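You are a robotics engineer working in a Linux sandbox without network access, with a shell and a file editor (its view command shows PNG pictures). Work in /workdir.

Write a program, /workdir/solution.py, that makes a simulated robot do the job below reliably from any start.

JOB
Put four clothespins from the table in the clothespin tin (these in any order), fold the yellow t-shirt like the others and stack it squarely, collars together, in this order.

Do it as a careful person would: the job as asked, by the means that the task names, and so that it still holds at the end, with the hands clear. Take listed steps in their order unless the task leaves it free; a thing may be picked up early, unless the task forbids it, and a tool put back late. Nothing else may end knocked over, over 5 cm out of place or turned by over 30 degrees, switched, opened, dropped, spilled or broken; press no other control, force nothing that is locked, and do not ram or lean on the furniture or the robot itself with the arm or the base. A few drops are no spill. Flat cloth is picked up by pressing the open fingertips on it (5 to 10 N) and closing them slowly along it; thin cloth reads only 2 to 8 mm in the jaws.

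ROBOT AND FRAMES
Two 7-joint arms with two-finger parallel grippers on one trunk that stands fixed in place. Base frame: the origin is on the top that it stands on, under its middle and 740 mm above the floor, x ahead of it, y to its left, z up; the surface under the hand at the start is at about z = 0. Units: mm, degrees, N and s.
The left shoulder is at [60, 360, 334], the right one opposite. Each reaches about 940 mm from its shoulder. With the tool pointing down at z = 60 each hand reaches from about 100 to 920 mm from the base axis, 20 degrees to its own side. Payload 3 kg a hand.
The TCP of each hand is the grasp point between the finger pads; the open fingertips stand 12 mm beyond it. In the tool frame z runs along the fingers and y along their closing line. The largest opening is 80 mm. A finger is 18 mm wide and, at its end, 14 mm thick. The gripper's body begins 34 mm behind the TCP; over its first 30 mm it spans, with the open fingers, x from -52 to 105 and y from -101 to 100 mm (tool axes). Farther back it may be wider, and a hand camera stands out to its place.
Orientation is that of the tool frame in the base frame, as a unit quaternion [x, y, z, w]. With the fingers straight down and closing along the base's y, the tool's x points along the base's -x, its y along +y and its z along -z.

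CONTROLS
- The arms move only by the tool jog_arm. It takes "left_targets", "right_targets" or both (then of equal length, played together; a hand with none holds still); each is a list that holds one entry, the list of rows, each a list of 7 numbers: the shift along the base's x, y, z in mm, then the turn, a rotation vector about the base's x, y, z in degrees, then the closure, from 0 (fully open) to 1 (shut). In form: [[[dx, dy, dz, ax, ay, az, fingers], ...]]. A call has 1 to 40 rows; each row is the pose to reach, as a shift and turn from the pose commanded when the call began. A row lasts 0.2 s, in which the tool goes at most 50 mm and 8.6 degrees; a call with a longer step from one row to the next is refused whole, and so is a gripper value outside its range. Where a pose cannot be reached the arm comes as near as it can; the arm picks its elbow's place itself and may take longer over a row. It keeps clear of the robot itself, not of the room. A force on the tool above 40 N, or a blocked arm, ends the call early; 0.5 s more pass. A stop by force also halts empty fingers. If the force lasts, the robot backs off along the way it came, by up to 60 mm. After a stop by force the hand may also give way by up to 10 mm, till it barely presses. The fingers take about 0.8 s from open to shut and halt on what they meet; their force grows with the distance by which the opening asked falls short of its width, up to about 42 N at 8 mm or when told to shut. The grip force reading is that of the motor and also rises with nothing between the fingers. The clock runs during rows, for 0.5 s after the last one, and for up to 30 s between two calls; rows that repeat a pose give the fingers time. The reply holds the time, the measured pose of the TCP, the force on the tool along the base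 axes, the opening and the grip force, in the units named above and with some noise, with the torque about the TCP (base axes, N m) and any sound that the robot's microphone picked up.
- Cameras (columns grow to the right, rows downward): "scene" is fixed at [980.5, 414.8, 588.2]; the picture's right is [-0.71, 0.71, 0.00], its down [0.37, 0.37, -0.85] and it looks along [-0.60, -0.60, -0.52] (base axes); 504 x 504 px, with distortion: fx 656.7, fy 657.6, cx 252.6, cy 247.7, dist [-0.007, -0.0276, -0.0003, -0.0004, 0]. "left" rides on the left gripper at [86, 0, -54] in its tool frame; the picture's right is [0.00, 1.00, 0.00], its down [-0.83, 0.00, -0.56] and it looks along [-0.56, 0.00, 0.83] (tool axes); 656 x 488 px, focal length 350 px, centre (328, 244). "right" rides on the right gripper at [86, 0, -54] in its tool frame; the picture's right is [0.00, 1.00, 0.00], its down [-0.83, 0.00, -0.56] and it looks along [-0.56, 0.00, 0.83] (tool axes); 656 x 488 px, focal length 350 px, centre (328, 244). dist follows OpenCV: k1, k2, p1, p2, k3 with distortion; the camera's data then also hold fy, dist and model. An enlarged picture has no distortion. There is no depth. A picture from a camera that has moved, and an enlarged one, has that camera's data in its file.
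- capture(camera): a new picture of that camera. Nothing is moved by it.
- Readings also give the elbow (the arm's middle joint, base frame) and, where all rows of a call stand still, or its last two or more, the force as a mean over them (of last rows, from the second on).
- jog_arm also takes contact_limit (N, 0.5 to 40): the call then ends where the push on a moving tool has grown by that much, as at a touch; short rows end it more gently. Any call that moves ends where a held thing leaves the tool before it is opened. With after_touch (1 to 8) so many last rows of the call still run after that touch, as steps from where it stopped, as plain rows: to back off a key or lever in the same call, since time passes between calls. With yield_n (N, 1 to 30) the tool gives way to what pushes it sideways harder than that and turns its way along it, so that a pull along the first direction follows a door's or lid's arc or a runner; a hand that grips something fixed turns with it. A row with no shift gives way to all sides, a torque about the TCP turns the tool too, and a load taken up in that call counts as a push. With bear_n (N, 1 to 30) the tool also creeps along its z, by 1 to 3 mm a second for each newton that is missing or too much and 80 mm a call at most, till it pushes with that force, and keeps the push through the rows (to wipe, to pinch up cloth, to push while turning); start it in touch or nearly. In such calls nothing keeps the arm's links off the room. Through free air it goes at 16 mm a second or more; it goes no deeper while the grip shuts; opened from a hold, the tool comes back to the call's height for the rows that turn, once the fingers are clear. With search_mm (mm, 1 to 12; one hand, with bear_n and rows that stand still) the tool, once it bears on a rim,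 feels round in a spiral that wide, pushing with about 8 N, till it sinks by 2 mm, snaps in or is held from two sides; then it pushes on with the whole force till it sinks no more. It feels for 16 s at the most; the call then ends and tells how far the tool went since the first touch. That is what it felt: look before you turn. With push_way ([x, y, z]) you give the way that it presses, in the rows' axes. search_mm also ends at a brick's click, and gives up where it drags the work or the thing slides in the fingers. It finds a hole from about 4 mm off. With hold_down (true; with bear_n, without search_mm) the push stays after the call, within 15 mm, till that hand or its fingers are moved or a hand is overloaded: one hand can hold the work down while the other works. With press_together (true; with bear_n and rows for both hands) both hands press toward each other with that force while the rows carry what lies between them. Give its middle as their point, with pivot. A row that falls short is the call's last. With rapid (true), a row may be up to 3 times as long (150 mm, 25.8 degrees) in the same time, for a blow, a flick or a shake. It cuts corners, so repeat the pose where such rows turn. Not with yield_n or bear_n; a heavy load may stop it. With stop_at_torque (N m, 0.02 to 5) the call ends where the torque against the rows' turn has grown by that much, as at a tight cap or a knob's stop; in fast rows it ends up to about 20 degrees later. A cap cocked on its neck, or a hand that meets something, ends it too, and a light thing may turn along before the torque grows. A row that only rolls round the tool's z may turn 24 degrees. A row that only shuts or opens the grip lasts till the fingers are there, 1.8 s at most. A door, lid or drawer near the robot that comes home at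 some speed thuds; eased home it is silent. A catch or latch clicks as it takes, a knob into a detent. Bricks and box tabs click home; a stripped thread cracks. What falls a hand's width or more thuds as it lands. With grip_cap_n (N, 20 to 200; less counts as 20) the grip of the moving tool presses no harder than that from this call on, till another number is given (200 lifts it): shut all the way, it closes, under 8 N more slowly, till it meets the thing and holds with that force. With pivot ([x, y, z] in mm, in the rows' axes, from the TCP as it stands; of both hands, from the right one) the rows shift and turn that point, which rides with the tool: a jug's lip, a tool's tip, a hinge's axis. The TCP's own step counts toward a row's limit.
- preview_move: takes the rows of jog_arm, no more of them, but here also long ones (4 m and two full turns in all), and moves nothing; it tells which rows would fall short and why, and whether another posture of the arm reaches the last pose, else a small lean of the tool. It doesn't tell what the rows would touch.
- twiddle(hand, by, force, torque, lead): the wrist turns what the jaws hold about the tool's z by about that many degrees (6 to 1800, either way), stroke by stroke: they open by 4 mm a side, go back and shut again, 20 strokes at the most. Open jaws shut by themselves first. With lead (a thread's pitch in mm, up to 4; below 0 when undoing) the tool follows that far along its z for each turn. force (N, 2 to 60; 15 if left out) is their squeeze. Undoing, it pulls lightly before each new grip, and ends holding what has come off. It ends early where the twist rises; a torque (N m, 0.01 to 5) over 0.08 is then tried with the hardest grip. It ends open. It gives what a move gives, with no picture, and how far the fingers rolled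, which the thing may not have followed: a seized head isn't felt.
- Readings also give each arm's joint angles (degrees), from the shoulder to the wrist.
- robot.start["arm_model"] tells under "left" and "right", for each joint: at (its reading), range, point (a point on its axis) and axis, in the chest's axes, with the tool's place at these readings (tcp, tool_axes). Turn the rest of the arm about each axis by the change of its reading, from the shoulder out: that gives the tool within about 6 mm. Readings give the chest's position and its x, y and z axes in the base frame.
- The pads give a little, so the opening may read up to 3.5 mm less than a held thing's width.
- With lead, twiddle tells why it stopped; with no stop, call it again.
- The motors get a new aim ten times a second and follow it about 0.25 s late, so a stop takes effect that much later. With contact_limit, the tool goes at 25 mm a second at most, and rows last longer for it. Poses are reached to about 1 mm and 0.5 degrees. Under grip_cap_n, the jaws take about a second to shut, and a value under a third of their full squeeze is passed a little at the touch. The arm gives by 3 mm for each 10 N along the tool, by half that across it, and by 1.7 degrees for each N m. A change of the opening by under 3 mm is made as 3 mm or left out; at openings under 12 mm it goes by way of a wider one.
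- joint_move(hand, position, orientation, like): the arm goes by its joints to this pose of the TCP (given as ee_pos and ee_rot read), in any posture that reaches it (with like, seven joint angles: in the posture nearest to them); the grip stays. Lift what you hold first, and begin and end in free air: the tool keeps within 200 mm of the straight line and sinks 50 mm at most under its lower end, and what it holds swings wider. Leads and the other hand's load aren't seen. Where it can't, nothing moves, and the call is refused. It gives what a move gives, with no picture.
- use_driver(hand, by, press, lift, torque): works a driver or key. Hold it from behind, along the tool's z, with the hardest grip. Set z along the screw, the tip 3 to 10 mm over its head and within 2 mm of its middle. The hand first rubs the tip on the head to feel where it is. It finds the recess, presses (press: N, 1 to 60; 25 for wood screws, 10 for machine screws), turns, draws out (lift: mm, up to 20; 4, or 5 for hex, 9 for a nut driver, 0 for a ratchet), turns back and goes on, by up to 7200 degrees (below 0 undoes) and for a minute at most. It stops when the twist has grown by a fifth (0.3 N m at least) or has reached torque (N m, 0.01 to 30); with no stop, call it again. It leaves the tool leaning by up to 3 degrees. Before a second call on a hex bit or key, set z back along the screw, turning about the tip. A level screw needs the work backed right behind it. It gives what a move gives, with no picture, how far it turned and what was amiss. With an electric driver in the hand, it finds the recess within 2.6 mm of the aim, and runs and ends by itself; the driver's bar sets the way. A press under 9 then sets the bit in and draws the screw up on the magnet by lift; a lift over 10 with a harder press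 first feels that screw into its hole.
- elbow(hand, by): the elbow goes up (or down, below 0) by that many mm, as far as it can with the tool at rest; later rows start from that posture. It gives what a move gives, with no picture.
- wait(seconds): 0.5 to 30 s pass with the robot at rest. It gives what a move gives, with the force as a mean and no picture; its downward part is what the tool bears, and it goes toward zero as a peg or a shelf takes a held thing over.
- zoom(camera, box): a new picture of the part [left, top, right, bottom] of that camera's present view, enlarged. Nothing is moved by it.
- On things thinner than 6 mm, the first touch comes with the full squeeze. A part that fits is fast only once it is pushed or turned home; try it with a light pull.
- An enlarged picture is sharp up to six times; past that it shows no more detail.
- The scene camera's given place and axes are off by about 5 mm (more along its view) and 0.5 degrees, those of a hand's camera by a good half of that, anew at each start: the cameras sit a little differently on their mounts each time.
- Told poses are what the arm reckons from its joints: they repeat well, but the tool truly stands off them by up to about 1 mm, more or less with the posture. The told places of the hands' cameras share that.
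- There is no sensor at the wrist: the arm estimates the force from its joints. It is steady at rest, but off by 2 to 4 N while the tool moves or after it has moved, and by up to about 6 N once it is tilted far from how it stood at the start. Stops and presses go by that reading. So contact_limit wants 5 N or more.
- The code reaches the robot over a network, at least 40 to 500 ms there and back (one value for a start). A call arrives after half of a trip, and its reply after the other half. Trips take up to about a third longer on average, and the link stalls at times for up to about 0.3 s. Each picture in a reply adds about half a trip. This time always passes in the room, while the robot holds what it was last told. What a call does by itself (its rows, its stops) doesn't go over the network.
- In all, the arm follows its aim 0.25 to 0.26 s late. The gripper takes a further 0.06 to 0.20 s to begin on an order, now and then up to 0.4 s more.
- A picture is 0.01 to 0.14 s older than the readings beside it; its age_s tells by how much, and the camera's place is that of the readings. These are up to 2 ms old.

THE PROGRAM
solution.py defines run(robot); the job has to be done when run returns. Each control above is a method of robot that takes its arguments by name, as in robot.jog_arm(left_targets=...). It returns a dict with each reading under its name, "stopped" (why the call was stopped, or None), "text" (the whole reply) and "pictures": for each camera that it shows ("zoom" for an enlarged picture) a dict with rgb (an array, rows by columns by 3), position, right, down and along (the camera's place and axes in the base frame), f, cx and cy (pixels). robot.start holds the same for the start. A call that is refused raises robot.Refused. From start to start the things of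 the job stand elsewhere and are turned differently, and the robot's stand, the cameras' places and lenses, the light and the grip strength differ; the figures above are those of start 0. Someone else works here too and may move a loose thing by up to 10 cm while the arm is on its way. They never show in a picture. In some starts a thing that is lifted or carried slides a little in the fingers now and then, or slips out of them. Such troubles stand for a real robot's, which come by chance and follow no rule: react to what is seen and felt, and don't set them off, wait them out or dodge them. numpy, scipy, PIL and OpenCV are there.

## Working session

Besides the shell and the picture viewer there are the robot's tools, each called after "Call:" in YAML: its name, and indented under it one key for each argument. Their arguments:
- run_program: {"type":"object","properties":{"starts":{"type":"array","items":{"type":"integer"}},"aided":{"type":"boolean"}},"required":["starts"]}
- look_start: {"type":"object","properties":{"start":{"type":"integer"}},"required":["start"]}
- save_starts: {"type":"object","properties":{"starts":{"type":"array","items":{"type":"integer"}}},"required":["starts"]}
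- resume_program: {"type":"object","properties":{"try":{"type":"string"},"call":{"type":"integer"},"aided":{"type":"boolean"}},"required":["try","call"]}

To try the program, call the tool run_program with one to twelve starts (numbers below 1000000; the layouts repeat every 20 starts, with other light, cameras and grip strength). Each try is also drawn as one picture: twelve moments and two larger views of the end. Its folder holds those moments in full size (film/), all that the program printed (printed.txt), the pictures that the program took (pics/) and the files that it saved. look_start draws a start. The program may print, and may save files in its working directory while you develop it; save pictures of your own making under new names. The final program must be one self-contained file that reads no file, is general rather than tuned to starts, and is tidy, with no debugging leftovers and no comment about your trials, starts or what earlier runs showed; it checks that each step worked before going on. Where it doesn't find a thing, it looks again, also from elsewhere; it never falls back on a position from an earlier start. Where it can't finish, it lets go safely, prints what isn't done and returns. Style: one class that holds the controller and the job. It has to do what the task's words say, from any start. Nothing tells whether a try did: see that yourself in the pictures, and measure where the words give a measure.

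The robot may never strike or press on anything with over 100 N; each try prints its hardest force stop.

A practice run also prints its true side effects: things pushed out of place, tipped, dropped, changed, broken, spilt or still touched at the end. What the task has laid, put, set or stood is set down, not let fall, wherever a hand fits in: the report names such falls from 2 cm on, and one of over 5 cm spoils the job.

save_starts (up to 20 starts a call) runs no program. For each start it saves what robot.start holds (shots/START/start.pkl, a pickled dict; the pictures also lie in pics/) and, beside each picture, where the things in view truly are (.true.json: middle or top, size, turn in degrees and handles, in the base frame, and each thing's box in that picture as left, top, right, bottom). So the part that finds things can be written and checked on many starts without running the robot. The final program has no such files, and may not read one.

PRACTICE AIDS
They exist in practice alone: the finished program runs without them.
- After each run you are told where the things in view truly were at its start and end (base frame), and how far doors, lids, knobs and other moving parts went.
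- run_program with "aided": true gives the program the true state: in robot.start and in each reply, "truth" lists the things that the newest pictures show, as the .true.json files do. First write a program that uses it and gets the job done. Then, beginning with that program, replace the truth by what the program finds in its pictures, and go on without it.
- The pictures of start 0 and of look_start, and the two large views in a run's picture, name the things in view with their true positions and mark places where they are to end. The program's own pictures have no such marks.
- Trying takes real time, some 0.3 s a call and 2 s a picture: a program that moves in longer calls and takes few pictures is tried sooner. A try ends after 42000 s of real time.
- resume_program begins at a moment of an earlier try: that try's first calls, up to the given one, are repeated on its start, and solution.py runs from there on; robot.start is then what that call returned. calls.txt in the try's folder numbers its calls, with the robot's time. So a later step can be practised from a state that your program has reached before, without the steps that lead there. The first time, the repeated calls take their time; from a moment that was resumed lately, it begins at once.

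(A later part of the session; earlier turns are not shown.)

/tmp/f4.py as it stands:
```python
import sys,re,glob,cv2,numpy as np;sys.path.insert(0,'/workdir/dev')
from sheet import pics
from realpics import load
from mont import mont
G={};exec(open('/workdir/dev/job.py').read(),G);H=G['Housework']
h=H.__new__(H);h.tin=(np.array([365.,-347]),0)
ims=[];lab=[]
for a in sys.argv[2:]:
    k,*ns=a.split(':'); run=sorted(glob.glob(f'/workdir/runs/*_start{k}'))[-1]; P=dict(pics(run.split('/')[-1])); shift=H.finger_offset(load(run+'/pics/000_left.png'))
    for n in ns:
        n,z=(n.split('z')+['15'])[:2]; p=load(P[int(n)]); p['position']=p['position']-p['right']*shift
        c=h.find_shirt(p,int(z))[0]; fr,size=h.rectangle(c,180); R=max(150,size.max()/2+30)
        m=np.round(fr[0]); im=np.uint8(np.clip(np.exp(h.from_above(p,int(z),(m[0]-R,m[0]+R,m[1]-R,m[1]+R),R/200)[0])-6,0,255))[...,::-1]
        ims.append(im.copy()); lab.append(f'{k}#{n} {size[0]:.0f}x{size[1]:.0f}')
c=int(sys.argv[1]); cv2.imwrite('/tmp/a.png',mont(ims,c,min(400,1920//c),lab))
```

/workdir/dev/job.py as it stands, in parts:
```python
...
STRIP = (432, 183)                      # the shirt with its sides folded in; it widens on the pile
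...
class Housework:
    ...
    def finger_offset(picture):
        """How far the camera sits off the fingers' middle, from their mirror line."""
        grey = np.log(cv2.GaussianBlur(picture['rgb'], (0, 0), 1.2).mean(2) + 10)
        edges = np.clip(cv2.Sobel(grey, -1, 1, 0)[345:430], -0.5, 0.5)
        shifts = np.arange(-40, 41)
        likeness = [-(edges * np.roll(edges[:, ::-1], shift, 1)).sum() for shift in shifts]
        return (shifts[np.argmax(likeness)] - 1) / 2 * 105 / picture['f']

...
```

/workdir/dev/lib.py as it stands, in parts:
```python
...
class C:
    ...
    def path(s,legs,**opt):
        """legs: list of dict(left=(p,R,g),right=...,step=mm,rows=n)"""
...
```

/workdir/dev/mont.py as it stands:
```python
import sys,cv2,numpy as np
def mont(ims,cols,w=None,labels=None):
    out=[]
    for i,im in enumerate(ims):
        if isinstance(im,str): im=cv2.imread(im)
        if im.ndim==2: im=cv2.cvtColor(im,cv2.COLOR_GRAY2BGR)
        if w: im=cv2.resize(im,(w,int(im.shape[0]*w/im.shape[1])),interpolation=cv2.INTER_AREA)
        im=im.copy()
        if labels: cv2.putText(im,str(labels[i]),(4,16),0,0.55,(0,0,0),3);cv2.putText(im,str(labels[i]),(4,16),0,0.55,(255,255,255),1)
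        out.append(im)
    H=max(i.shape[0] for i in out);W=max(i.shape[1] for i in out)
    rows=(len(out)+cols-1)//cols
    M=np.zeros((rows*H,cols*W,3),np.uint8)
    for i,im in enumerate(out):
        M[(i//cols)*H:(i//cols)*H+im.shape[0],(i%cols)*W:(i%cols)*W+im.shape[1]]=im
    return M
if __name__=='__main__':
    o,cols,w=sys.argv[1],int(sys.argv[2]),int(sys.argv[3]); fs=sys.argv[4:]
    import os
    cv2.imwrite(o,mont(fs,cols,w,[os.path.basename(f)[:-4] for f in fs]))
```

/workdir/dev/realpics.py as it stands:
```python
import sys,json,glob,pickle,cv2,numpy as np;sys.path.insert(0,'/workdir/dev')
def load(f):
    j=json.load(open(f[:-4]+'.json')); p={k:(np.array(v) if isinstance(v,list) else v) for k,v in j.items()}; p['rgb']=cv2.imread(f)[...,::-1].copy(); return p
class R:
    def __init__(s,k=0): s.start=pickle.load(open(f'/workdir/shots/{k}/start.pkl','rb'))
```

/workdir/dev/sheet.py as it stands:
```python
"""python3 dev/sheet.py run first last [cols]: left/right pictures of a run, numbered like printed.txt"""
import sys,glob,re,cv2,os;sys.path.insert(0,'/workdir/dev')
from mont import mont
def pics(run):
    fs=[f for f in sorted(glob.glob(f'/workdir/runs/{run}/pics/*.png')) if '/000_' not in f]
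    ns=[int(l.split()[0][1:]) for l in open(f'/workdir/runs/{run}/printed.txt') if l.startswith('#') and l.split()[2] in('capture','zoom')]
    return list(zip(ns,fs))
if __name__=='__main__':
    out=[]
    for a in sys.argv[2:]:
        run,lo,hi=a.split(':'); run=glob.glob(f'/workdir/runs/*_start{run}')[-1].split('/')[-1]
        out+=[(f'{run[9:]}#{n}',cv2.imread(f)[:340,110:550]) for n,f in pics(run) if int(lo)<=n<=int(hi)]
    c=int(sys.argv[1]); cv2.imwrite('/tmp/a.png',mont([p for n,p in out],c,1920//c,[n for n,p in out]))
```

View /tmp/a.png

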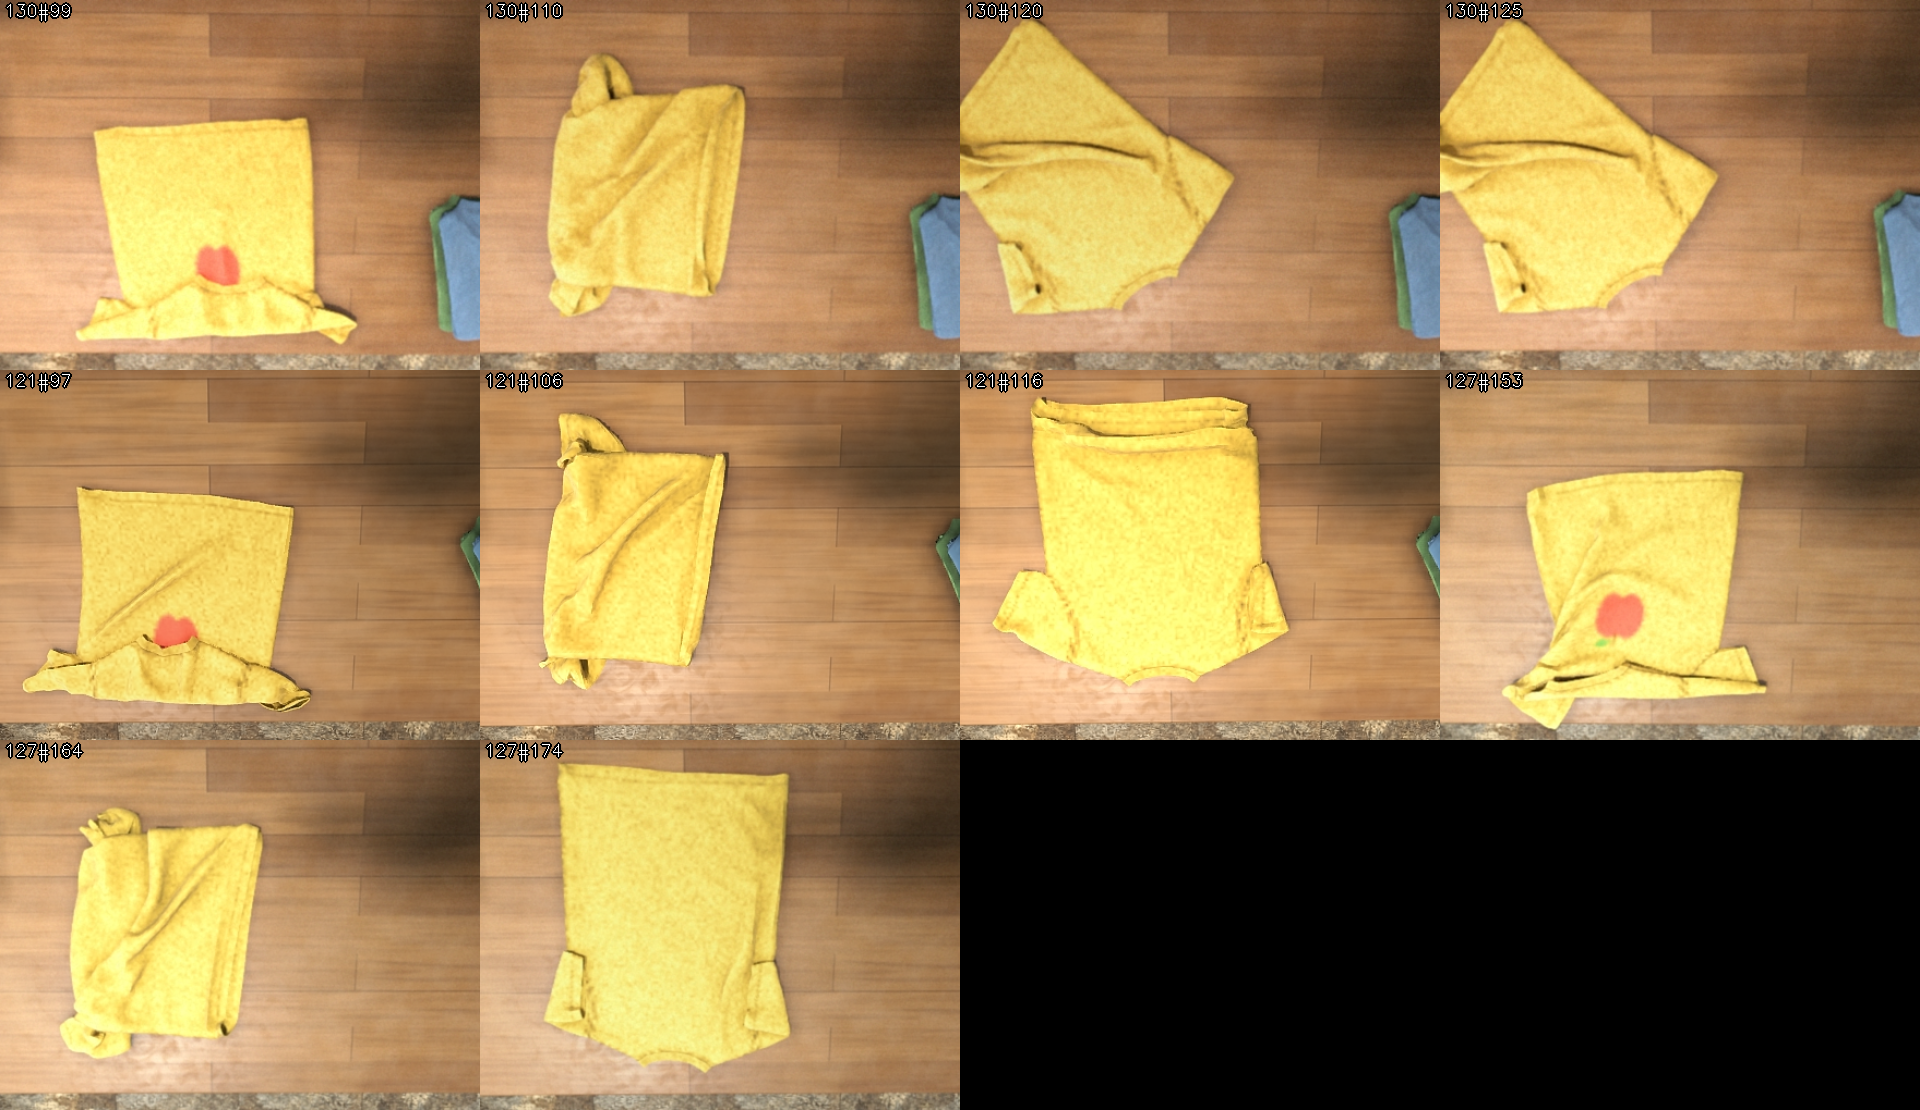

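```bash
cd /workdir
grep -h "leant\|thud\|slip\|left the tool\|sound" runs/016_*/printed.txt | sed 's/ j\[[^]]*\]//g' | cut -c1-260; echo; for k in 121 127 129 130 131 138; do grep "^PIN" runs/016_start$k/printed.txt | tr '\n' ';'; echo; done; echo; grep -c "stopped in" runs/016_*/printed.txt; head -30 runs/016_start127/calls.txt | cut -c1-250;  show(){ awk -v a=$2 -v b=$3 '/^#/{n=substr($1,2)+0; if(n>=a&&n<=b) print}' runs/016_start$1/printed.txt | sed 's/jog_arm //; s/real[0-9]* //; s/ j\[[^]]*\]//g; s/stops so far.*//' | cut -c1-130; }; show 127 1 82 | grep -v capture
```

```text
#190 pinch jog_arm real28 t=423.2 18r  L[678.  81.  25.] w48.8 F[-1.  1. -1.] R[676. -65.  26.] w47.2 F[1. 0. 1.]  the left forearm leant on something, up to 8 N | stops so far: 3, the hardest at 83 N

PIN 8 [606. -66.] -9 0.0 True;PIN 19 [ 506. -246.] 67 0.0 True;PIN 30 [ 606. -206.] -1 0.0 True;PIN 41 [ 638. -246.] 3 0.0 True;
PIN 8 [582. -60.] -33 0.0 True;PIN 19 [ 658. -164.] -1 0.0 True;PIN 34 [ 634. -220.] -1 0.0 False;PIN 41 [ 546. -208.] 99 14.0 True;PIN 52 [ 634. -220.] -1 0.0 True;
PIN 8 [574. -70.] -9 0.0 True;PIN 19 [ 534. -168.] 99 0.0 True;PIN 30 [ 648. -170.] 15 0.0 True;PIN 41 [ 664. -250.] 7 0.0 True;
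PIN 9 [646. -64.] -13 0.0 False;PIN 17 [ 530. -126.] 79 0.0 True;PIN 28 [ 628. -230.] -13 0.0 True;PIN 39 [ 614. -114.] -13 0.0 True;PIN 50 [ 636. -160.] -13 0.0 True;
PIN 9 [642. -74.] 15 0.0 False;PIN 17 [ 532. -112.] 59 0.0 True;PIN 28 [ 624. -222.] -13 0.0 True;PIN 39 [ 672. -120.] 15 28.0 True;PIN 50 [ 660. -160.] 3 0.0 True;
PIN 8 [638. -90.] 19 0.0 True;PIN 19 [ 564. -198.] 87 0.0 True;PIN 30 [ 656. -232.] -1 0.0 True;PIN 41 [ 668. -184.] -5 0.0 True;

runs/016_start121/printed.txt:5
runs/016_start127/printed.txt:13
runs/016_start129/printed.txt:2
runs/016_start130/printed.txt:8
runs/016_start131/printed.txt:0
runs/016_start138/printed.txt:7
1 2.4 s jog_arm
2 2.6 s capture
3 6.2 s jog_arm
4 6.5 s capture
5 7.8 s jog_arm
6 8.7 s jog_arm
7 10.2 s jog_arm
8 11.5 s jog_arm
9 15.7 s jog_arm
10 16.0 s capture
11 17.7 s jog_arm
12 20.1 s jog_arm
13 21.7 s jog_arm
14 24.7 s jog_arm
15 25.0 s capture
16 26.1 s jog_arm
17 27.2 s jog_arm
18 28.7 s jog_arm
19 29.8 s jog_arm
20 33.2 s jog_arm
21 33.4 s capture
22 35.2 s jog_arm
23 37.9 s jog_arm
24 40.4 s jog_arm
25 43.6 s jog_arm
26 43.8 s capture
27 45.8 s jog_arm
28 46.7 s jog_arm
29 48.3 s jog_arm
30 49.3 s jog_arm
#1 survey_pins t=2.4 8r  L[480. 380. 270.] w80.0 F[-1. -1. -1.] R[ 566. -150.  416.] w80.0 F[ 0. -2. -0.]  
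#3 take_pin t=6.2 8r  R[583. -60. 106.] w27.9 F[-1. -2.  1.]  
#5 take_pin t=7.8 1r  R[575. -60.  70.] w27.9 F[ 1. -3.  1.]  
#6 take_pin t=8.7 1r  R[576. -60.  34.] w27.9 F[ 0. -2.  0.]  
#7 take_pin t=10.2 1r {'contact_limit': 12} R[577. -60.  18.] w27.9 F[ 0. -2. -0.]  
#8 take_pin t=11.5 1r {'grip_cap_n': 200} R[577. -61.  18.] w15.5 F[-0. -2.  0.]  
#9 hover_at_tin t=15.7 17r  R[ 449. -206.  124.] w15.5 F[ 2. -3.  0.]  
#11 hover_at_tin t=17.7 2r  R[ 451. -186.   77.] w15.5 F[ 0. -1.  0.]  
#12 put_pin t=20.1 1r {'contact_limit': 12} R[ 450. -187.   35.] w15.5 F[ 0. -2.  2.]  
#13 put_pin t=21.7 3r  R[ 451. -186.  100.] w21.7 F[ 0. -2.  1.]  
#14 take_pin t=24.7 11r  R[ 658. -164.  105.] w27.6 F[-0. -4.  0.]  
#16 take_pin t=26.1 1r  R[ 656. -163.   70.] w27.6 F[-0. -2.  0.]  
#17 take_pin t=27.2 1r  R[ 656. -164.   34.] w27.6 F[-1. -3.  1.]  
#18 take_pin t=28.7 1r {'contact_limit': 12} R[ 656. -163.   18.] w27.6 F[ 0. -3.  2.]  
#19 take_pin t=29.8 1r {'grip_cap_n': 200} R[ 656. -162.   18.] w15.5 F[ 0. -3.  2.]  
#20 hover_at_tin t=33.2 13r  R[ 431. -192.  125.] w15.5 F[ 0. -1.  0.]  
#22 hover_at_tin t=35.2 2r  R[ 442. -184.   76.] w15.5 F[ 0. -2.  2.]  
#23 put_pin t=37.9 1r {'contact_limit': 12} R[ 442. -186.   38.] w15.5 F[-1. -1.  4.] stopped in row 1 (right hand): the force on 
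#24 put_pin t=40.4 3r  R[ 442. -186.  100.] w21.7 F[ 1. -2. -0.]  
#25 take_pin t=43.6 11r  R[ 634. -219.  105.] w27.6 F[ 0. -2. -1.]  
#27 take_pin t=45.8 1r  R[ 633. -218.   71.] w27.6 F[ 1. -2.  1.]  
#28 take_pin t=46.7 1r  R[ 632. -218.   34.] w27.6 F[-1. -2.  1.]  
#29 take_pin t=48.3 1r {'contact_limit': 12} R[ 633. -218.   27.] w27.6 F[ 1. -2. -0.] stopped in row 1 (right hand): the force on
#30 take_pin t=49.3 1r  R[ 633. -218.   31.] w27.6 F[ 1. -1. -1.]  
#31 take_pin t=50.7 1r {'contact_limit': 12} R[ 633. -218.   27.] w27.6 F[ 0. -2.  0.] stopped in row 1 (right hand): the force on
#32 take_pin t=51.7 1r  R[ 633. -218.   32.] w27.6 F[ 0. -2. -1.]  
#33 take_pin t=53.3 2r  R[ 633. -218.   26.] w63.5 F[-0. -2.  1.]  
#34 take_pin t=54.6 3r  R[ 633. -218.   90.] w63.5 F[ 1. -1. -2.]  
#35 survey_pins t=57.0 8r  L[480. 380. 270.] w80.0 F[ 1. -1. -1.] R[ 567. -150.  416.] w63.5 F[-0. -3. -2.]  
#37 take_pin t=61.8 13r  R[ 546. -207.  104.] w27.6 F[ 2. -1.  1.]  
#39 take_pin t=63.2 1r  R[ 541. -182.   71.] w27.6 F[ 1. -3.  2.]  
#40 take_pin t=66.1 2r {'contact_limit': 12} R[ 541. -181.   18.] w27.6 F[-0. -2.  0.]  
#41 take_pin t=67.2 1r {'grip_cap_n': 200} R[ 541. -181.   18.] w15.5 F[ 0. -2.  0.]  
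#42 hover_at_tin t=69.0 5r  R[ 460. -208.  125.] w15.5 F[ 2. -2.  1.]  
#44 hover_at_tin t=71.2 2r  R[ 463. -173.   75.] w15.5 F[ 0. -2.  0.]  
#45 put_pin t=73.4 1r {'contact_limit': 12} R[ 462. -176.   40.] w15.5 F[ 1. -2.  0.]  
#46 put_pin t=75.3 3r  R[ 463. -174.  100.] w22.3 F[ 1. -1. -0.]  
#47 take_pin t=78.3 11r  R[ 634. -220.  105.] w28.5 F[-0. -2. -1.]  
#49 take_pin t=79.8 1r  R[ 635. -218.   71.] w28.5 F[ 0. -2.  0.]  
#50 take_pin t=80.7 1r  R[ 633. -218.   33.] w28.5 F[ 1. -3. -1.]  
#51 take_pin t=82.1 1r {'contact_limit': 12} R[ 634. -218.   18.] w28.5 F[ 1. -3.  1.]  
#52 take_pin t=83.3 1r {'grip_cap_n': 200} R[ 634. -218.   18.] w15.5 F[ 1. -3.  1.]  
#53 hover_at_tin t=86.8 13r  R[ 442. -193.  125.] w15.5 F[ 2. -1.  1.]  
#55 hover_at_tin t=89.0 2r  R[ 448. -185.   76.] w15.5 F[ 2. -2.  1.]  
#56 put_pin t=91.1 1r {'contact_limit': 12} R[ 448. -185.   54.] w15.5 F[ 1. -1.  1.] stopped in row 1 (right hand): the force on 
#57 put_pin t=92.1 1r  R[ 447. -185.   58.] w15.5 F[ 2. -1. -1.]  
#58 put_pin t=93.4 1r {'contact_limit': 12} R[ 448. -185.   54.] w15.5 F[ 1. -1.  1.] stopped in row 1 (right hand): the force on 
#59 put_pin t=94.4 1r  R[ 448. -185.   57.] w15.5 F[ 0. -2. -1.]  
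#60 put_pin t=95.7 2r  R[ 448. -184.  101.] w21.7 F[ 2. -2. -0.]  
#61 survey_pins t=98.9 11r  L[480. 380. 270.] w80.0 F[ 0. -2. -0.] R[ 567. -151.  416.] w21.7 F[ 1. -2.  0.]  
#63 hover_at_tin t=103.7 12r  R[ 494. -214.  124.] w24.5 F[ 1. -2.  0.]  
#65 hover_at_tin t=105.8 2r  R[ 498. -194.   76.] w24.5 F[ 0. -4.  0.]  
#66 slide_tin t=107.6 1r {'contact_limit': 12} R[ 498. -194.   50.] w24.5 F[ 0. -2.  2.]  
#67 slide_tin t=109.0 1r  R[ 498. -194.   50.] w2.8 F[ 1. -2.  2.]  
#68 slide_tin t=112.8 14r  R[ 365. -388.   50.] w21.7 F[ 2. -3. -1.]  
#69 slide_tin t=115.7 7r  R[ 486. -318.  275.] w21.7 F[ 1. -3. -1.]  
#71 hover_at_tin t=120.8 6r  R[ 340. -392.  126.] w24.8 F[ 2. -2.  0.]  
#73 hover_at_tin t=123.3 2r  R[ 366. -392.   76.] w24.8 F[-0. -2.  1.]  
#74 slide_tin t=125.8 1r {'contact_limit': 12} R[ 366. -392.   50.] w24.8 F[-1. -3.  1.]  
#75 slide_tin t=127.2 1r  R[ 367. -392.   50.] w2.8 F[-0. -3.  1.]  
#76 slide_tin t=129.7 6r  R[ 365. -387.   50.] w21.7 F[ 2. -2.  1.]  
#77 slide_tin t=132.0 7r  R[ 486. -318.  276.] w21.7 F[ 0. -2. -0.]  
#79 withdraw t=135.4 9r  R[ 480. -380.  270.] w21.7 F[-0. -2.  0.]  
#80 withdraw joint_move t=138.3 {'hand': 'right', 'position': [480.3, -379.5, 269.8], 'orientation': [-0.501, 0.865, 0.003, -0.001
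#81 overview t=141.1 9r  L[536.  70. 506.] w80.0 F[-0. -0. -1.]  
```

View /workdir/runs/016_start130/film.png

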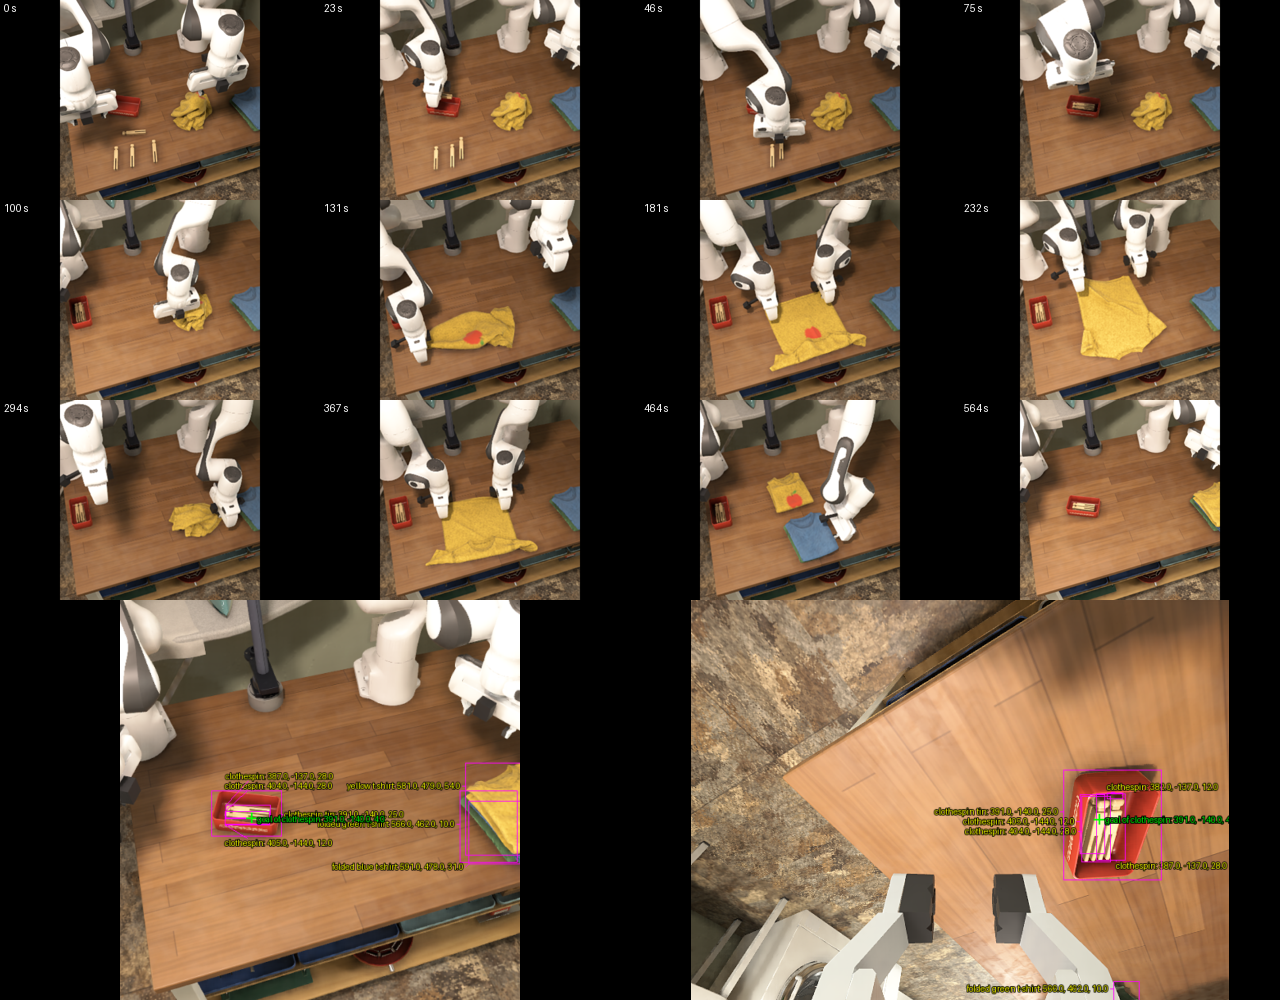

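```bash
cd /workdir; cat > /tmp/c1.py <<'EOF'
import sys,re,glob,cv2,numpy as np;sys.path.insert(0,'/workdir/dev')
from sheet import pics
from realpics import load
from mont import mont
G={};exec(open('/workdir/dev/job.py').read(),G);H=G['Housework']
ims=[];lab=[]
for run in sorted(glob.glob('/workdir/runs/01[2356]_*')):
    P=pics(run.split('/')[-1]); o=[]
    for hand in ('right','left'):
        fs=[run+f'/pics/000_{hand}.png']+[f for n,f in P if hand in f][:7]
        o.append(' '.join('%5.1f'%H.finger_offset(load(f)) for f in fs))
    print(run[14:].ljust(13),o[0],'|',o[1])
for k in (127,129,138):
    run=glob.glob(f'/workdir/runs/016_start{k}')[0]
    for f in [run+'/pics/000_right.png']+[f for n,f in pics(run.split('/')[-1])][:2]:
        im=cv2.imread(f); cv2.line(im,(328,0),(328,488),(0,255,0),1); ims.append(im); lab.append(str(k))
cv2.imwrite('/tmp/a.png',mont(ims,3,600,lab))
EOF
rm -f /tmp/a.png; python3 /tmp/c1.py
```

```text
012_start60     1.4   1.4   1.4   1.4   1.4   1.4   1.4   1.4 |  -2.2  -2.4  -2.2  -2.4  -2.4  -2.4  -2.4  -2.4
012_start61    -2.2  -2.1  -2.4  -2.4  -2.4  -2.5  -2.4  -2.4 |   4.5   4.5   4.2   4.3   4.7   4.5   4.2   4.5
012_start64     2.2   2.2   2.4   2.4   2.2   2.4   2.4   2.4 |  -3.1  -3.0  -3.1  -3.1  -3.1  -3.1  -3.1  -3.1
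012_start67    -2.1  -1.9  -1.9  -2.1  -2.1  -2.1  -1.9  -2.1 |   2.2   2.4   2.4   2.5   2.5   2.4   2.4   2.4
012_start69     2.7   0.1   0.1   0.1   0.1   0.1   0.1   0.1 |  -1.1  -1.2  -1.2  -1.1  -1.2  -1.2  -1.2  -1.2
012_start72    -2.1  -1.9  -1.9  -1.9  -1.9  -2.1  -1.9  -2.1 |  -1.6  -1.6  -1.6  -1.5  -1.5  -1.5  -1.5  -1.5
013_start82     4.7   5.1   4.8   4.8   5.0   5.0   5.0   5.0 |  -1.9  -1.8  -1.6  -1.8  -1.8  -1.8  -1.8  -1.9
013_start83    -2.5  -2.5  -2.7  -2.7  -2.5  -2.7  -2.7  -2.7 |  -0.8  -0.9  -0.8  -0.8  -0.8  -0.8  -0.8  -0.8
013_start85     3.0   3.0   3.0   3.0   3.0   2.9   2.9   3.0 |   1.2
013_start88    -3.0  -3.1  -3.1  -3.3  -3.1  -3.5  -3.3  -3.5 |  -1.2  -1.2  -1.1  -1.2  -1.1  -1.2  -1.2  -1.2
013_start93     2.7   2.5   2.5   2.5   2.4   2.4   2.5   2.4 |   3.3   3.3   3.5   3.3   3.3   3.5   3.3   3.5
013_start96    -1.4  -1.2  -1.4  -1.4  -1.4  -1.4  -1.4  -1.4 |   2.4   2.4   2.4   2.4   2.4   2.2   2.4   2.4
015_start100    0.3   0.3   0.1   0.1   0.1   0.1   0.1   0.1 |   1.1
015_start104   -3.6  -3.8  -3.9  -4.0  -3.9  -4.0  -4.0  -4.0 |  -0.1
015_start105    2.4   2.4   2.2   2.4   2.4   2.4   2.4   2.4 |   4.7
015_start108   -0.5  -0.5  -0.5  -0.6  -0.6  -0.5  -0.6  -0.6 |  -1.1
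015_start112    1.2   1.2   1.4   1.4   1.5   1.4   1.4   1.5 |  -0.8
015_start114    1.8   1.9   1.9   1.8   1.9   1.9   1.9   1.9 |   1.2
016_start121   -1.5  -1.5  -1.5  -1.5  -1.5  -1.5  -1.5  -1.5 |  -1.2  -1.2  -1.1  -1.2  -1.2  -1.2  -1.2  -1.2
016_start127    1.6  -3.9  -3.8  -3.8  -3.8  -3.8  -3.8  -3.8 |  -3.5  -3.3  -3.1  -3.3  -3.3  -3.3  -3.3  -3.3
016_start129    3.0   2.9   2.9   2.9   2.9   2.9   2.9   2.7 |  -0.6  -0.5  -0.5  -0.6  -0.5  -0.6  -0.5  -0.5
016_start130    1.5   1.5   1.5   1.5   1.4   1.5   1.5   1.4 |   0.9   0.8   0.9   0.9   0.9   0.9   0.9   0.9
016_start131   -4.2  -4.3  -4.2  -4.2  -4.0  -4.2  -4.3  -4.2 |   2.9   2.7   2.9   2.7   2.7   2.9   2.7   2.9
016_start138   -0.8  -0.9  -0.9  -0.8  -0.8  -0.8  -0.8  -0.8 |   1.2   1.2   1.2   1.2   1.4   1.2   1.4   1.2
```

View /tmp/a.png

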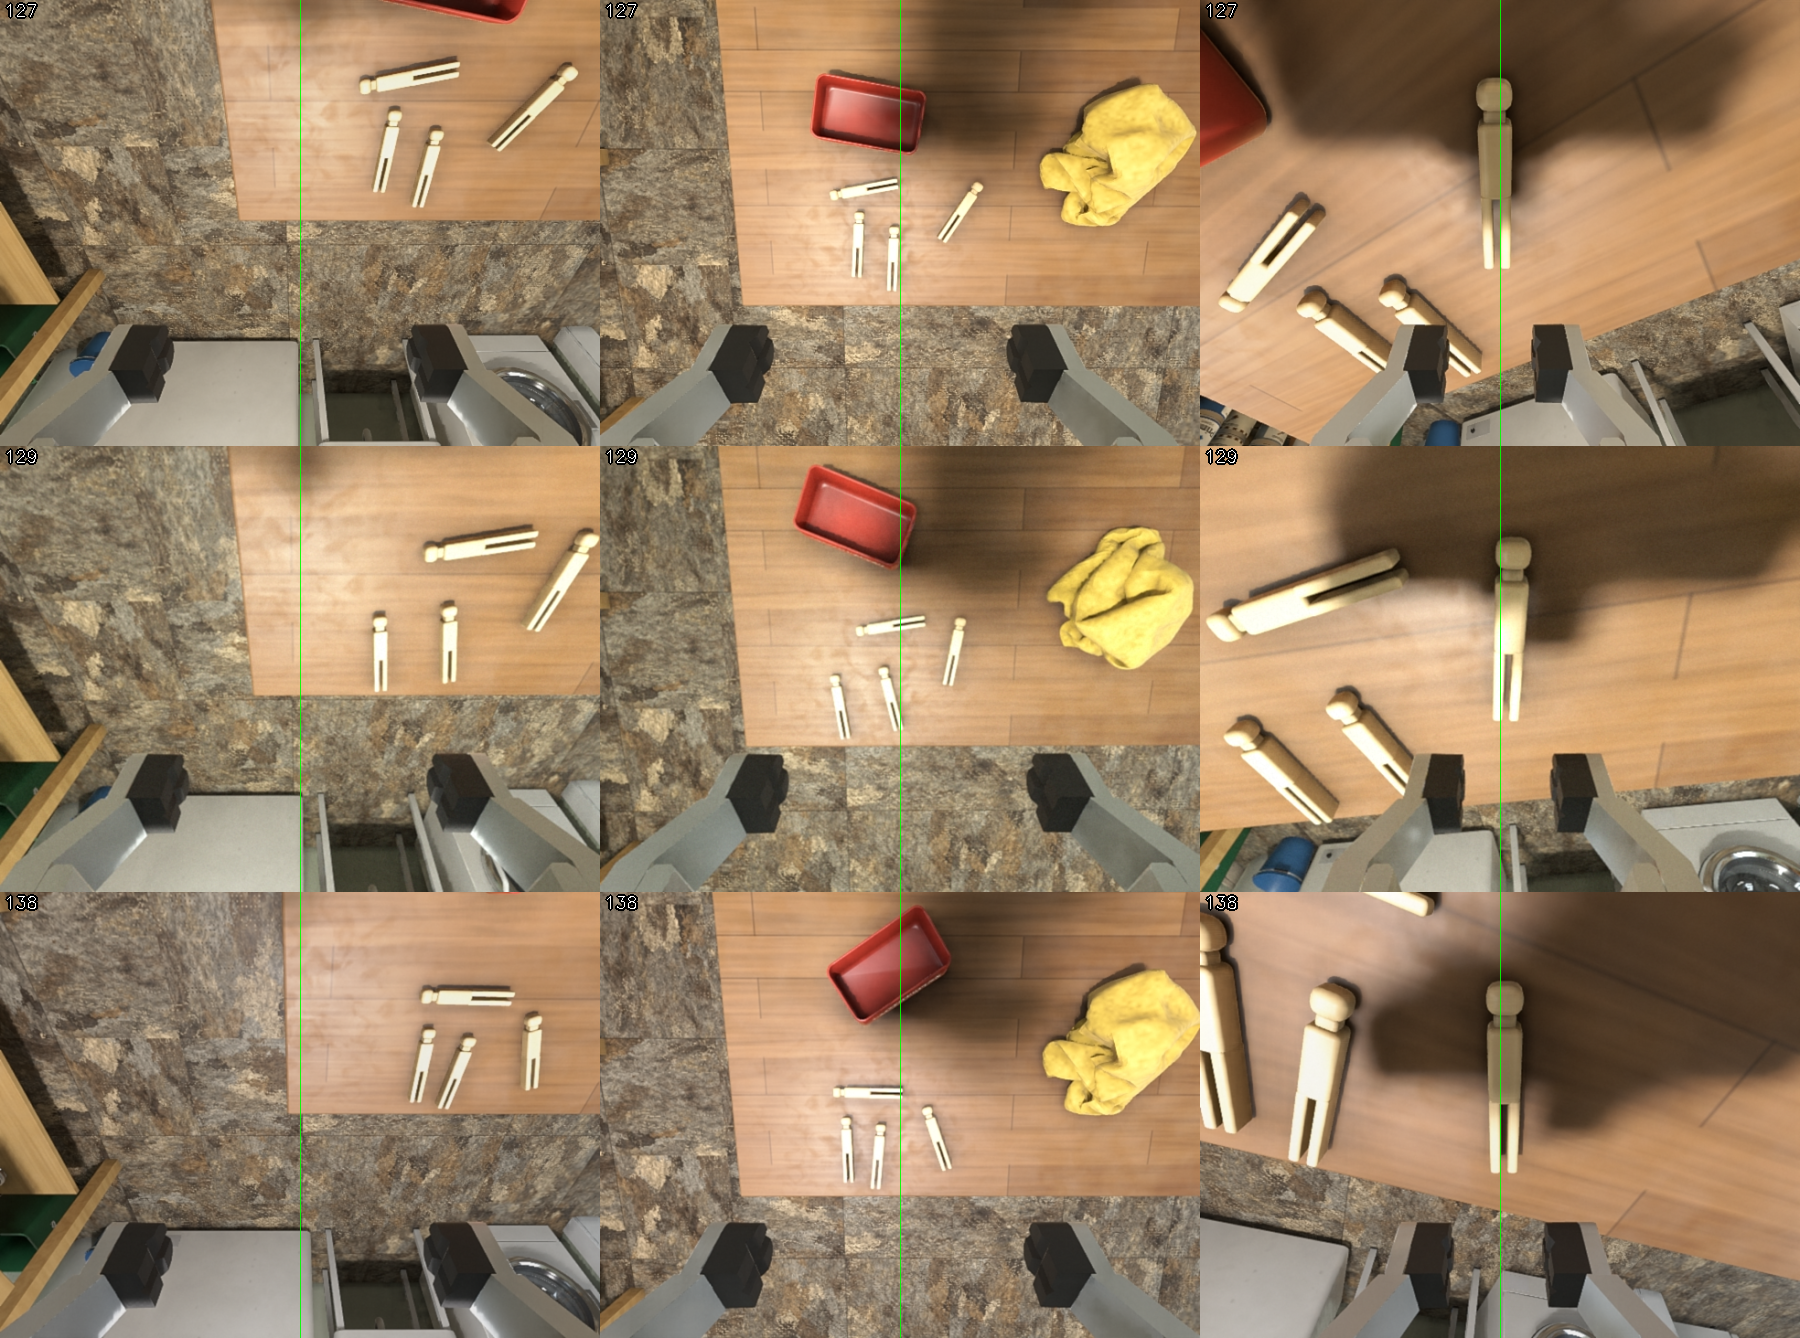

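```bash
cd /workdir; python3 - <<'EOF'
import re,glob,sys,numpy as np
sys.path.insert(0,'dev')
for f in sorted(glob.glob('runs/01[36]_*/printed.txt')):
    L=[l for l in open(f) if l.startswith('#')]
    for i,l in enumerate(L):
        m=re.findall(r' ([LR])\[([^\]]*)\] w\S+ F\[[^\]]*\] j\[([^\]]*)\]',l)
        if len(m)==2 and ' pinch ' in l and 'bear_n' not in l:
            p=[np.array(x[1].split(),float) for x in m]
            if np.linalg.norm(p[0]-p[1])<160 and p[0][0]>600: print(f[5:17],l.split()[0],p[0],m[0][2],'|',p[1],m[1][2],'LEANT' if 'leant' in l else '')
EOF
grep -h "leant" runs/01[0-5]_*/printed.txt | cut -c1-330; sed -n '/^#18[4-9] /p' runs/016_start130/printed.txt | cut -c1-260; sed -n 1,60p dev/arm.py
```

```text
013_start82/ #194 [648.  85.  25.]  12.  45.  14. 102. -17.  35. -51. | [656. -60.  25.]  19.  47.   9.  97. -11.  37. -60. 
013_start83/ #129 [691.  54.  25.]   8.  54.  21.  87. -25.  44. -58. | [671. -91.  24.]  18.  47.   6.  97.  -8.  37. -54. 
013_start83/ #195 [682.  76.  25.]   6.  51.  21.  92. -25.  41. -54. | [674. -69.  25.]  19.  48.   7.  94.  -9.  38. -56. 
013_start83/ #258 [678.  86.  25.]   4.  51.  22.  94. -26.  41. -52. | [676. -59.  25.]  21.  49.   6.  92.  -7.  39. -59. 
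013_start83/ #261 [675.  86.  25.]   4.  50.  22.  95. -26.  40. -51. | [673. -59.  24.]  20.  49.   7.  93.  -8.  39. -59. 
013_start83/ #323 [680.  78.  25.]   6.  51.  21.  92. -25.  41. -52. | [679. -69.  25.]  19.  49.   7.  92.  -9.  39. -59. 
013_start83/ #326 [677.  77.  26.]   6.  50.  20.  93. -25.  40. -52. | [676. -69.  25.]  18.  49.   8.  94.  -9.  38. -58. 
013_start88/ #235 [659. 104.  25.]   3.  47.  21. 100. -25.  37. -54. | [655. -42.  25.]  24.  47.   4.  95.  -5.  37. -57. 
013_start93/ #114 [674.  72.  24.]   8.  50.  19.  94. -22.  40. -46. | [688. -72.  25.]  20.  50.   5.  91.  -7.  40. -67. 
013_start93/ #225 [666.  83.  26.]   6.  49.  20.  97. -24.  39. -46. | [678. -62.  24.]  20.  49.   6.  92.  -8.  39. -64. 
013_start93/ #299 [687.  92.  26.]   4.  52.  22.  92. -27.  42. -55. | [676. -55.  25.]  21.  50.   6.  92.  -7.  39. -56. 
013_start96/ #110 [674.  96.  24.]   4.  50.  21.  96. -26.  40. -46. | [687. -49.  24.]  24.  51.   3.  88.  -3.  41. -67. 
016_start121 #131 [636.  80.  24.]  13.  44.  13. 104. -16.  34. -50. | [648. -66.  25.]  21.  45.   6. 100.  -8.  35. -64. 
016_start121 #247 [676. 107.  25.]   5.  48.  19.  97. -23.  38. -51. | [682. -38.  26.]  22.  52.   6.  87.  -8.  42. -61. 
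016_start127 #189 [665.  85.  25.]   6.  49.  20.  97. -25.  40. -54. | [654. -63.  25.]  21.  46.   6.  98.  -7.  36. -55. 
016_start129 #130 [668.  88.  25.]  -1.  52.  28.  96. -34.  42. -42. | [680. -58.  26.]  21.  50.   6.  91.  -7.  40. -65. 
016_start129 #133 [666.  89.  25.]  -1.  51.  27.  97. -33.  41. -41. | [678. -57.  26.]  20.  49.   6.  92.  -8.  39. -64. 
016_start129 #136 [661.  87.  25.]  -0.  50.  27.  98. -32.  40. -42. | [673. -58.  25.]  20.  49.   7.  93.  -9.  38. -63. 
016_start130 #190 [678.  81.  25.]  14.  49.  11.  94. -14.  38. -58. | [676. -65.  26.]  13.  50.  14.  92. -17.  40. -54. LEANT
016_start131 #124 [691.  65.  26.]  10.  53.  18.  88. -22.  43. -61. | [671. -81.  25.]  17.  47.   8.  96. -10.  37. -52. 
016_start138 #161 [686.  52.  25.]  11.  53.  18.  88. -22.  43. -59. | [667. -95.  24.]  16.  46.   8.  99. -10.  36. -54. 
#31 pinch jog_arm real80 t=331.9 6r {'bear_n': 7} L[619.  90.  15.] w1.8 F[-1. -2.  6.] j[ 12.  42.  13. 113.   8.  22. -76.] R[618. -45.  14.] w0.0 F[-1. -3.  8.] j[ 29.  43.  -0. 107.  24.  26. -82.]  the right forearm leant on something, up to 17 N
#34 release jog_arm real54 t=335.6 3r  L[615.  89.  96.] w39.8 F[ 1. -2. -1.] j[ 11.  31.  14. 116.   8.  30. -74.] R[616. -44.  94.] w40.0 F[-1. -1. -2.] j[ 30.  33.  -1. 111.  22.  32. -80.]  the right forearm leant on something, up to 9 N
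#184 pinch jog_arm real51 t=408.7 8r {'bear_n': 8} L[ 288. -137.   15.] w3.0 F[-1. -2.  6.] j[ 45.  36.  18. 124. -26.  24.  84.] R[ 616. -161.   17.] w4.6 F[ 1. -2.  7.] j[  7.  39.  12. 116. -16.  27.  30.]  stops so far: 3, the hardest at 83 N
#185 fold_over jog_arm real47 t=410.8 8r  L[287. -33.  22.] w3.0 F[ 0.  0. -0.] j[ 39.  26.  16. 142. -28.  14.  81.] R[613. -17.  23.] w4.0 F[-2.  1.  3.] j[ 20.  45.  12. 101. -16.  36.  40.]  stops so far: 3, the hardest at 83 N
#186 release jog_arm real55 t=412.6 4r  L[286. -35. 112.] w34.0 F[-1. -0. -1.] j[ 30.  10.  29. 146. -13.  25.  70.] R[614. -20. 110.] w34.0 F[1. 1. 2.] j[ 18.  35.  15. 104. -12.  42.  38.]  stops so far: 3, the hardest at 83 N
#187 withdraw jog_arm real16 t=415.5 11r  L[480. 380. 269.] w34.0 F[-0.  0. -1.] j[  7. -18. -10. 148.  -4.  50. -60.] R[ 480. -379.  269.] w34.0 F[0. 2. 0.] j[-10. -18.   7. 148.   3.  50. -65.]  stops so far: 3, the hardest at 83 N
#188 overview jog_arm real13 t=418.7 9r  L[537.  70. 506.] w34.0 F[-1.  1. -2.] j[ 19.  18.  10.  67.  10. 116.  32.]  stops so far: 3, the hardest at 83 N
#189 overview capture real1 
import numpy as np
SIDE={'left':1,'right':-1}
def nrm(v): return v/np.maximum(np.linalg.norm(v,axis=-1,keepdims=True),1e-9)
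def dot(a,b): return (a*b).sum(-1,keepdims=True)
HAND_BALLS=np.array([[0,-68,-66,40],[0,-23,-66,40],[0,23,-66,40],[0,68,-66,40],[-32,0,-58,26],[88,0,-58,26],[55,0,-85,22],[0,0,-12,26],[0,0,-120,52],[0,0,-165,56],[0,0,-215,56],[0,0,-245,50]],float)
def arm(hand,p,R):
    """p (n,3), R (n,3,3) -> balls (n,k,4), slack (n,) of reach/joint limits (>0 ok)"""
    S=np.array([60,360*SIDE[hand],333.]); z=R[:,:,2]; P7=p-207*z; up=np.array([0,0,1.])
    u=nrm((P7-S)*[1,1,0])
    for _ in range(4):
        W=P7-88*u; d=np.linalg.norm(W-S,axis=1,keepdims=True); e=(W-S)/d
        n=nrm(np.cross(up,e)); v=np.cross(e,n)
        a=(326.6**2-392.8**2+d*d)/(2*d); E=S+a*e+np.sqrt(np.maximum(326.6**2-a*a,0))*v
        f=nrm(W-E); f=0.978*f+0.21*np.cross(n,f)
        k=np.cross(f,z); k=nrm(k*np.sign(dot(k,n))+0.1*n); u=nrm(np.cross(z,k))
    j6=np.degrees(np.arctan2(dot(np.cross(f,z),k),dot(f,z)))[:,0]
    yaw=np.degrees(np.arctan2(dot(R[:,:,0],k),dot(-R[:,:,0],u)))[:,0]
    j7=(-yaw*SIDE[hand]+209+0)%360-209
    slack=np.min([d[:,0]-215,705-d[:,0],3*(j6+25),3*(170-j6),3*(112-j7),3*(j7+200)],axis=0)
    pts=[S*[1,1,0.25]+0*p,S*[1,1,0.62]+0*p,S+0*p,(S+E)/2,E,E*.75+W*.25,(E+W)/2,E*.25+W*.75,W]
    rad=[95,80,95,75,85,70,65,75,75]
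    B=np.concatenate([np.stack(pts,1),p[:,None]+np.einsum('nij,kj->nki',R,HAND_BALLS[:,:3])],1)
    return np.concatenate([B,np.broadcast_to(np.r_[rad,HAND_BALLS[:,3]][None,:,None],B.shape[:2]+(1,))],2),slack,dict(E=E,j6=j6,j7=j7,d=d[:,0])
def gap(A,B):
    D=np.linalg.norm(A[:,:,None,:3]-B[:,None,:,:3],axis=-1)-A[:,:,None,3]-B[:,None,:,3]
    return D.min((1,2))
```

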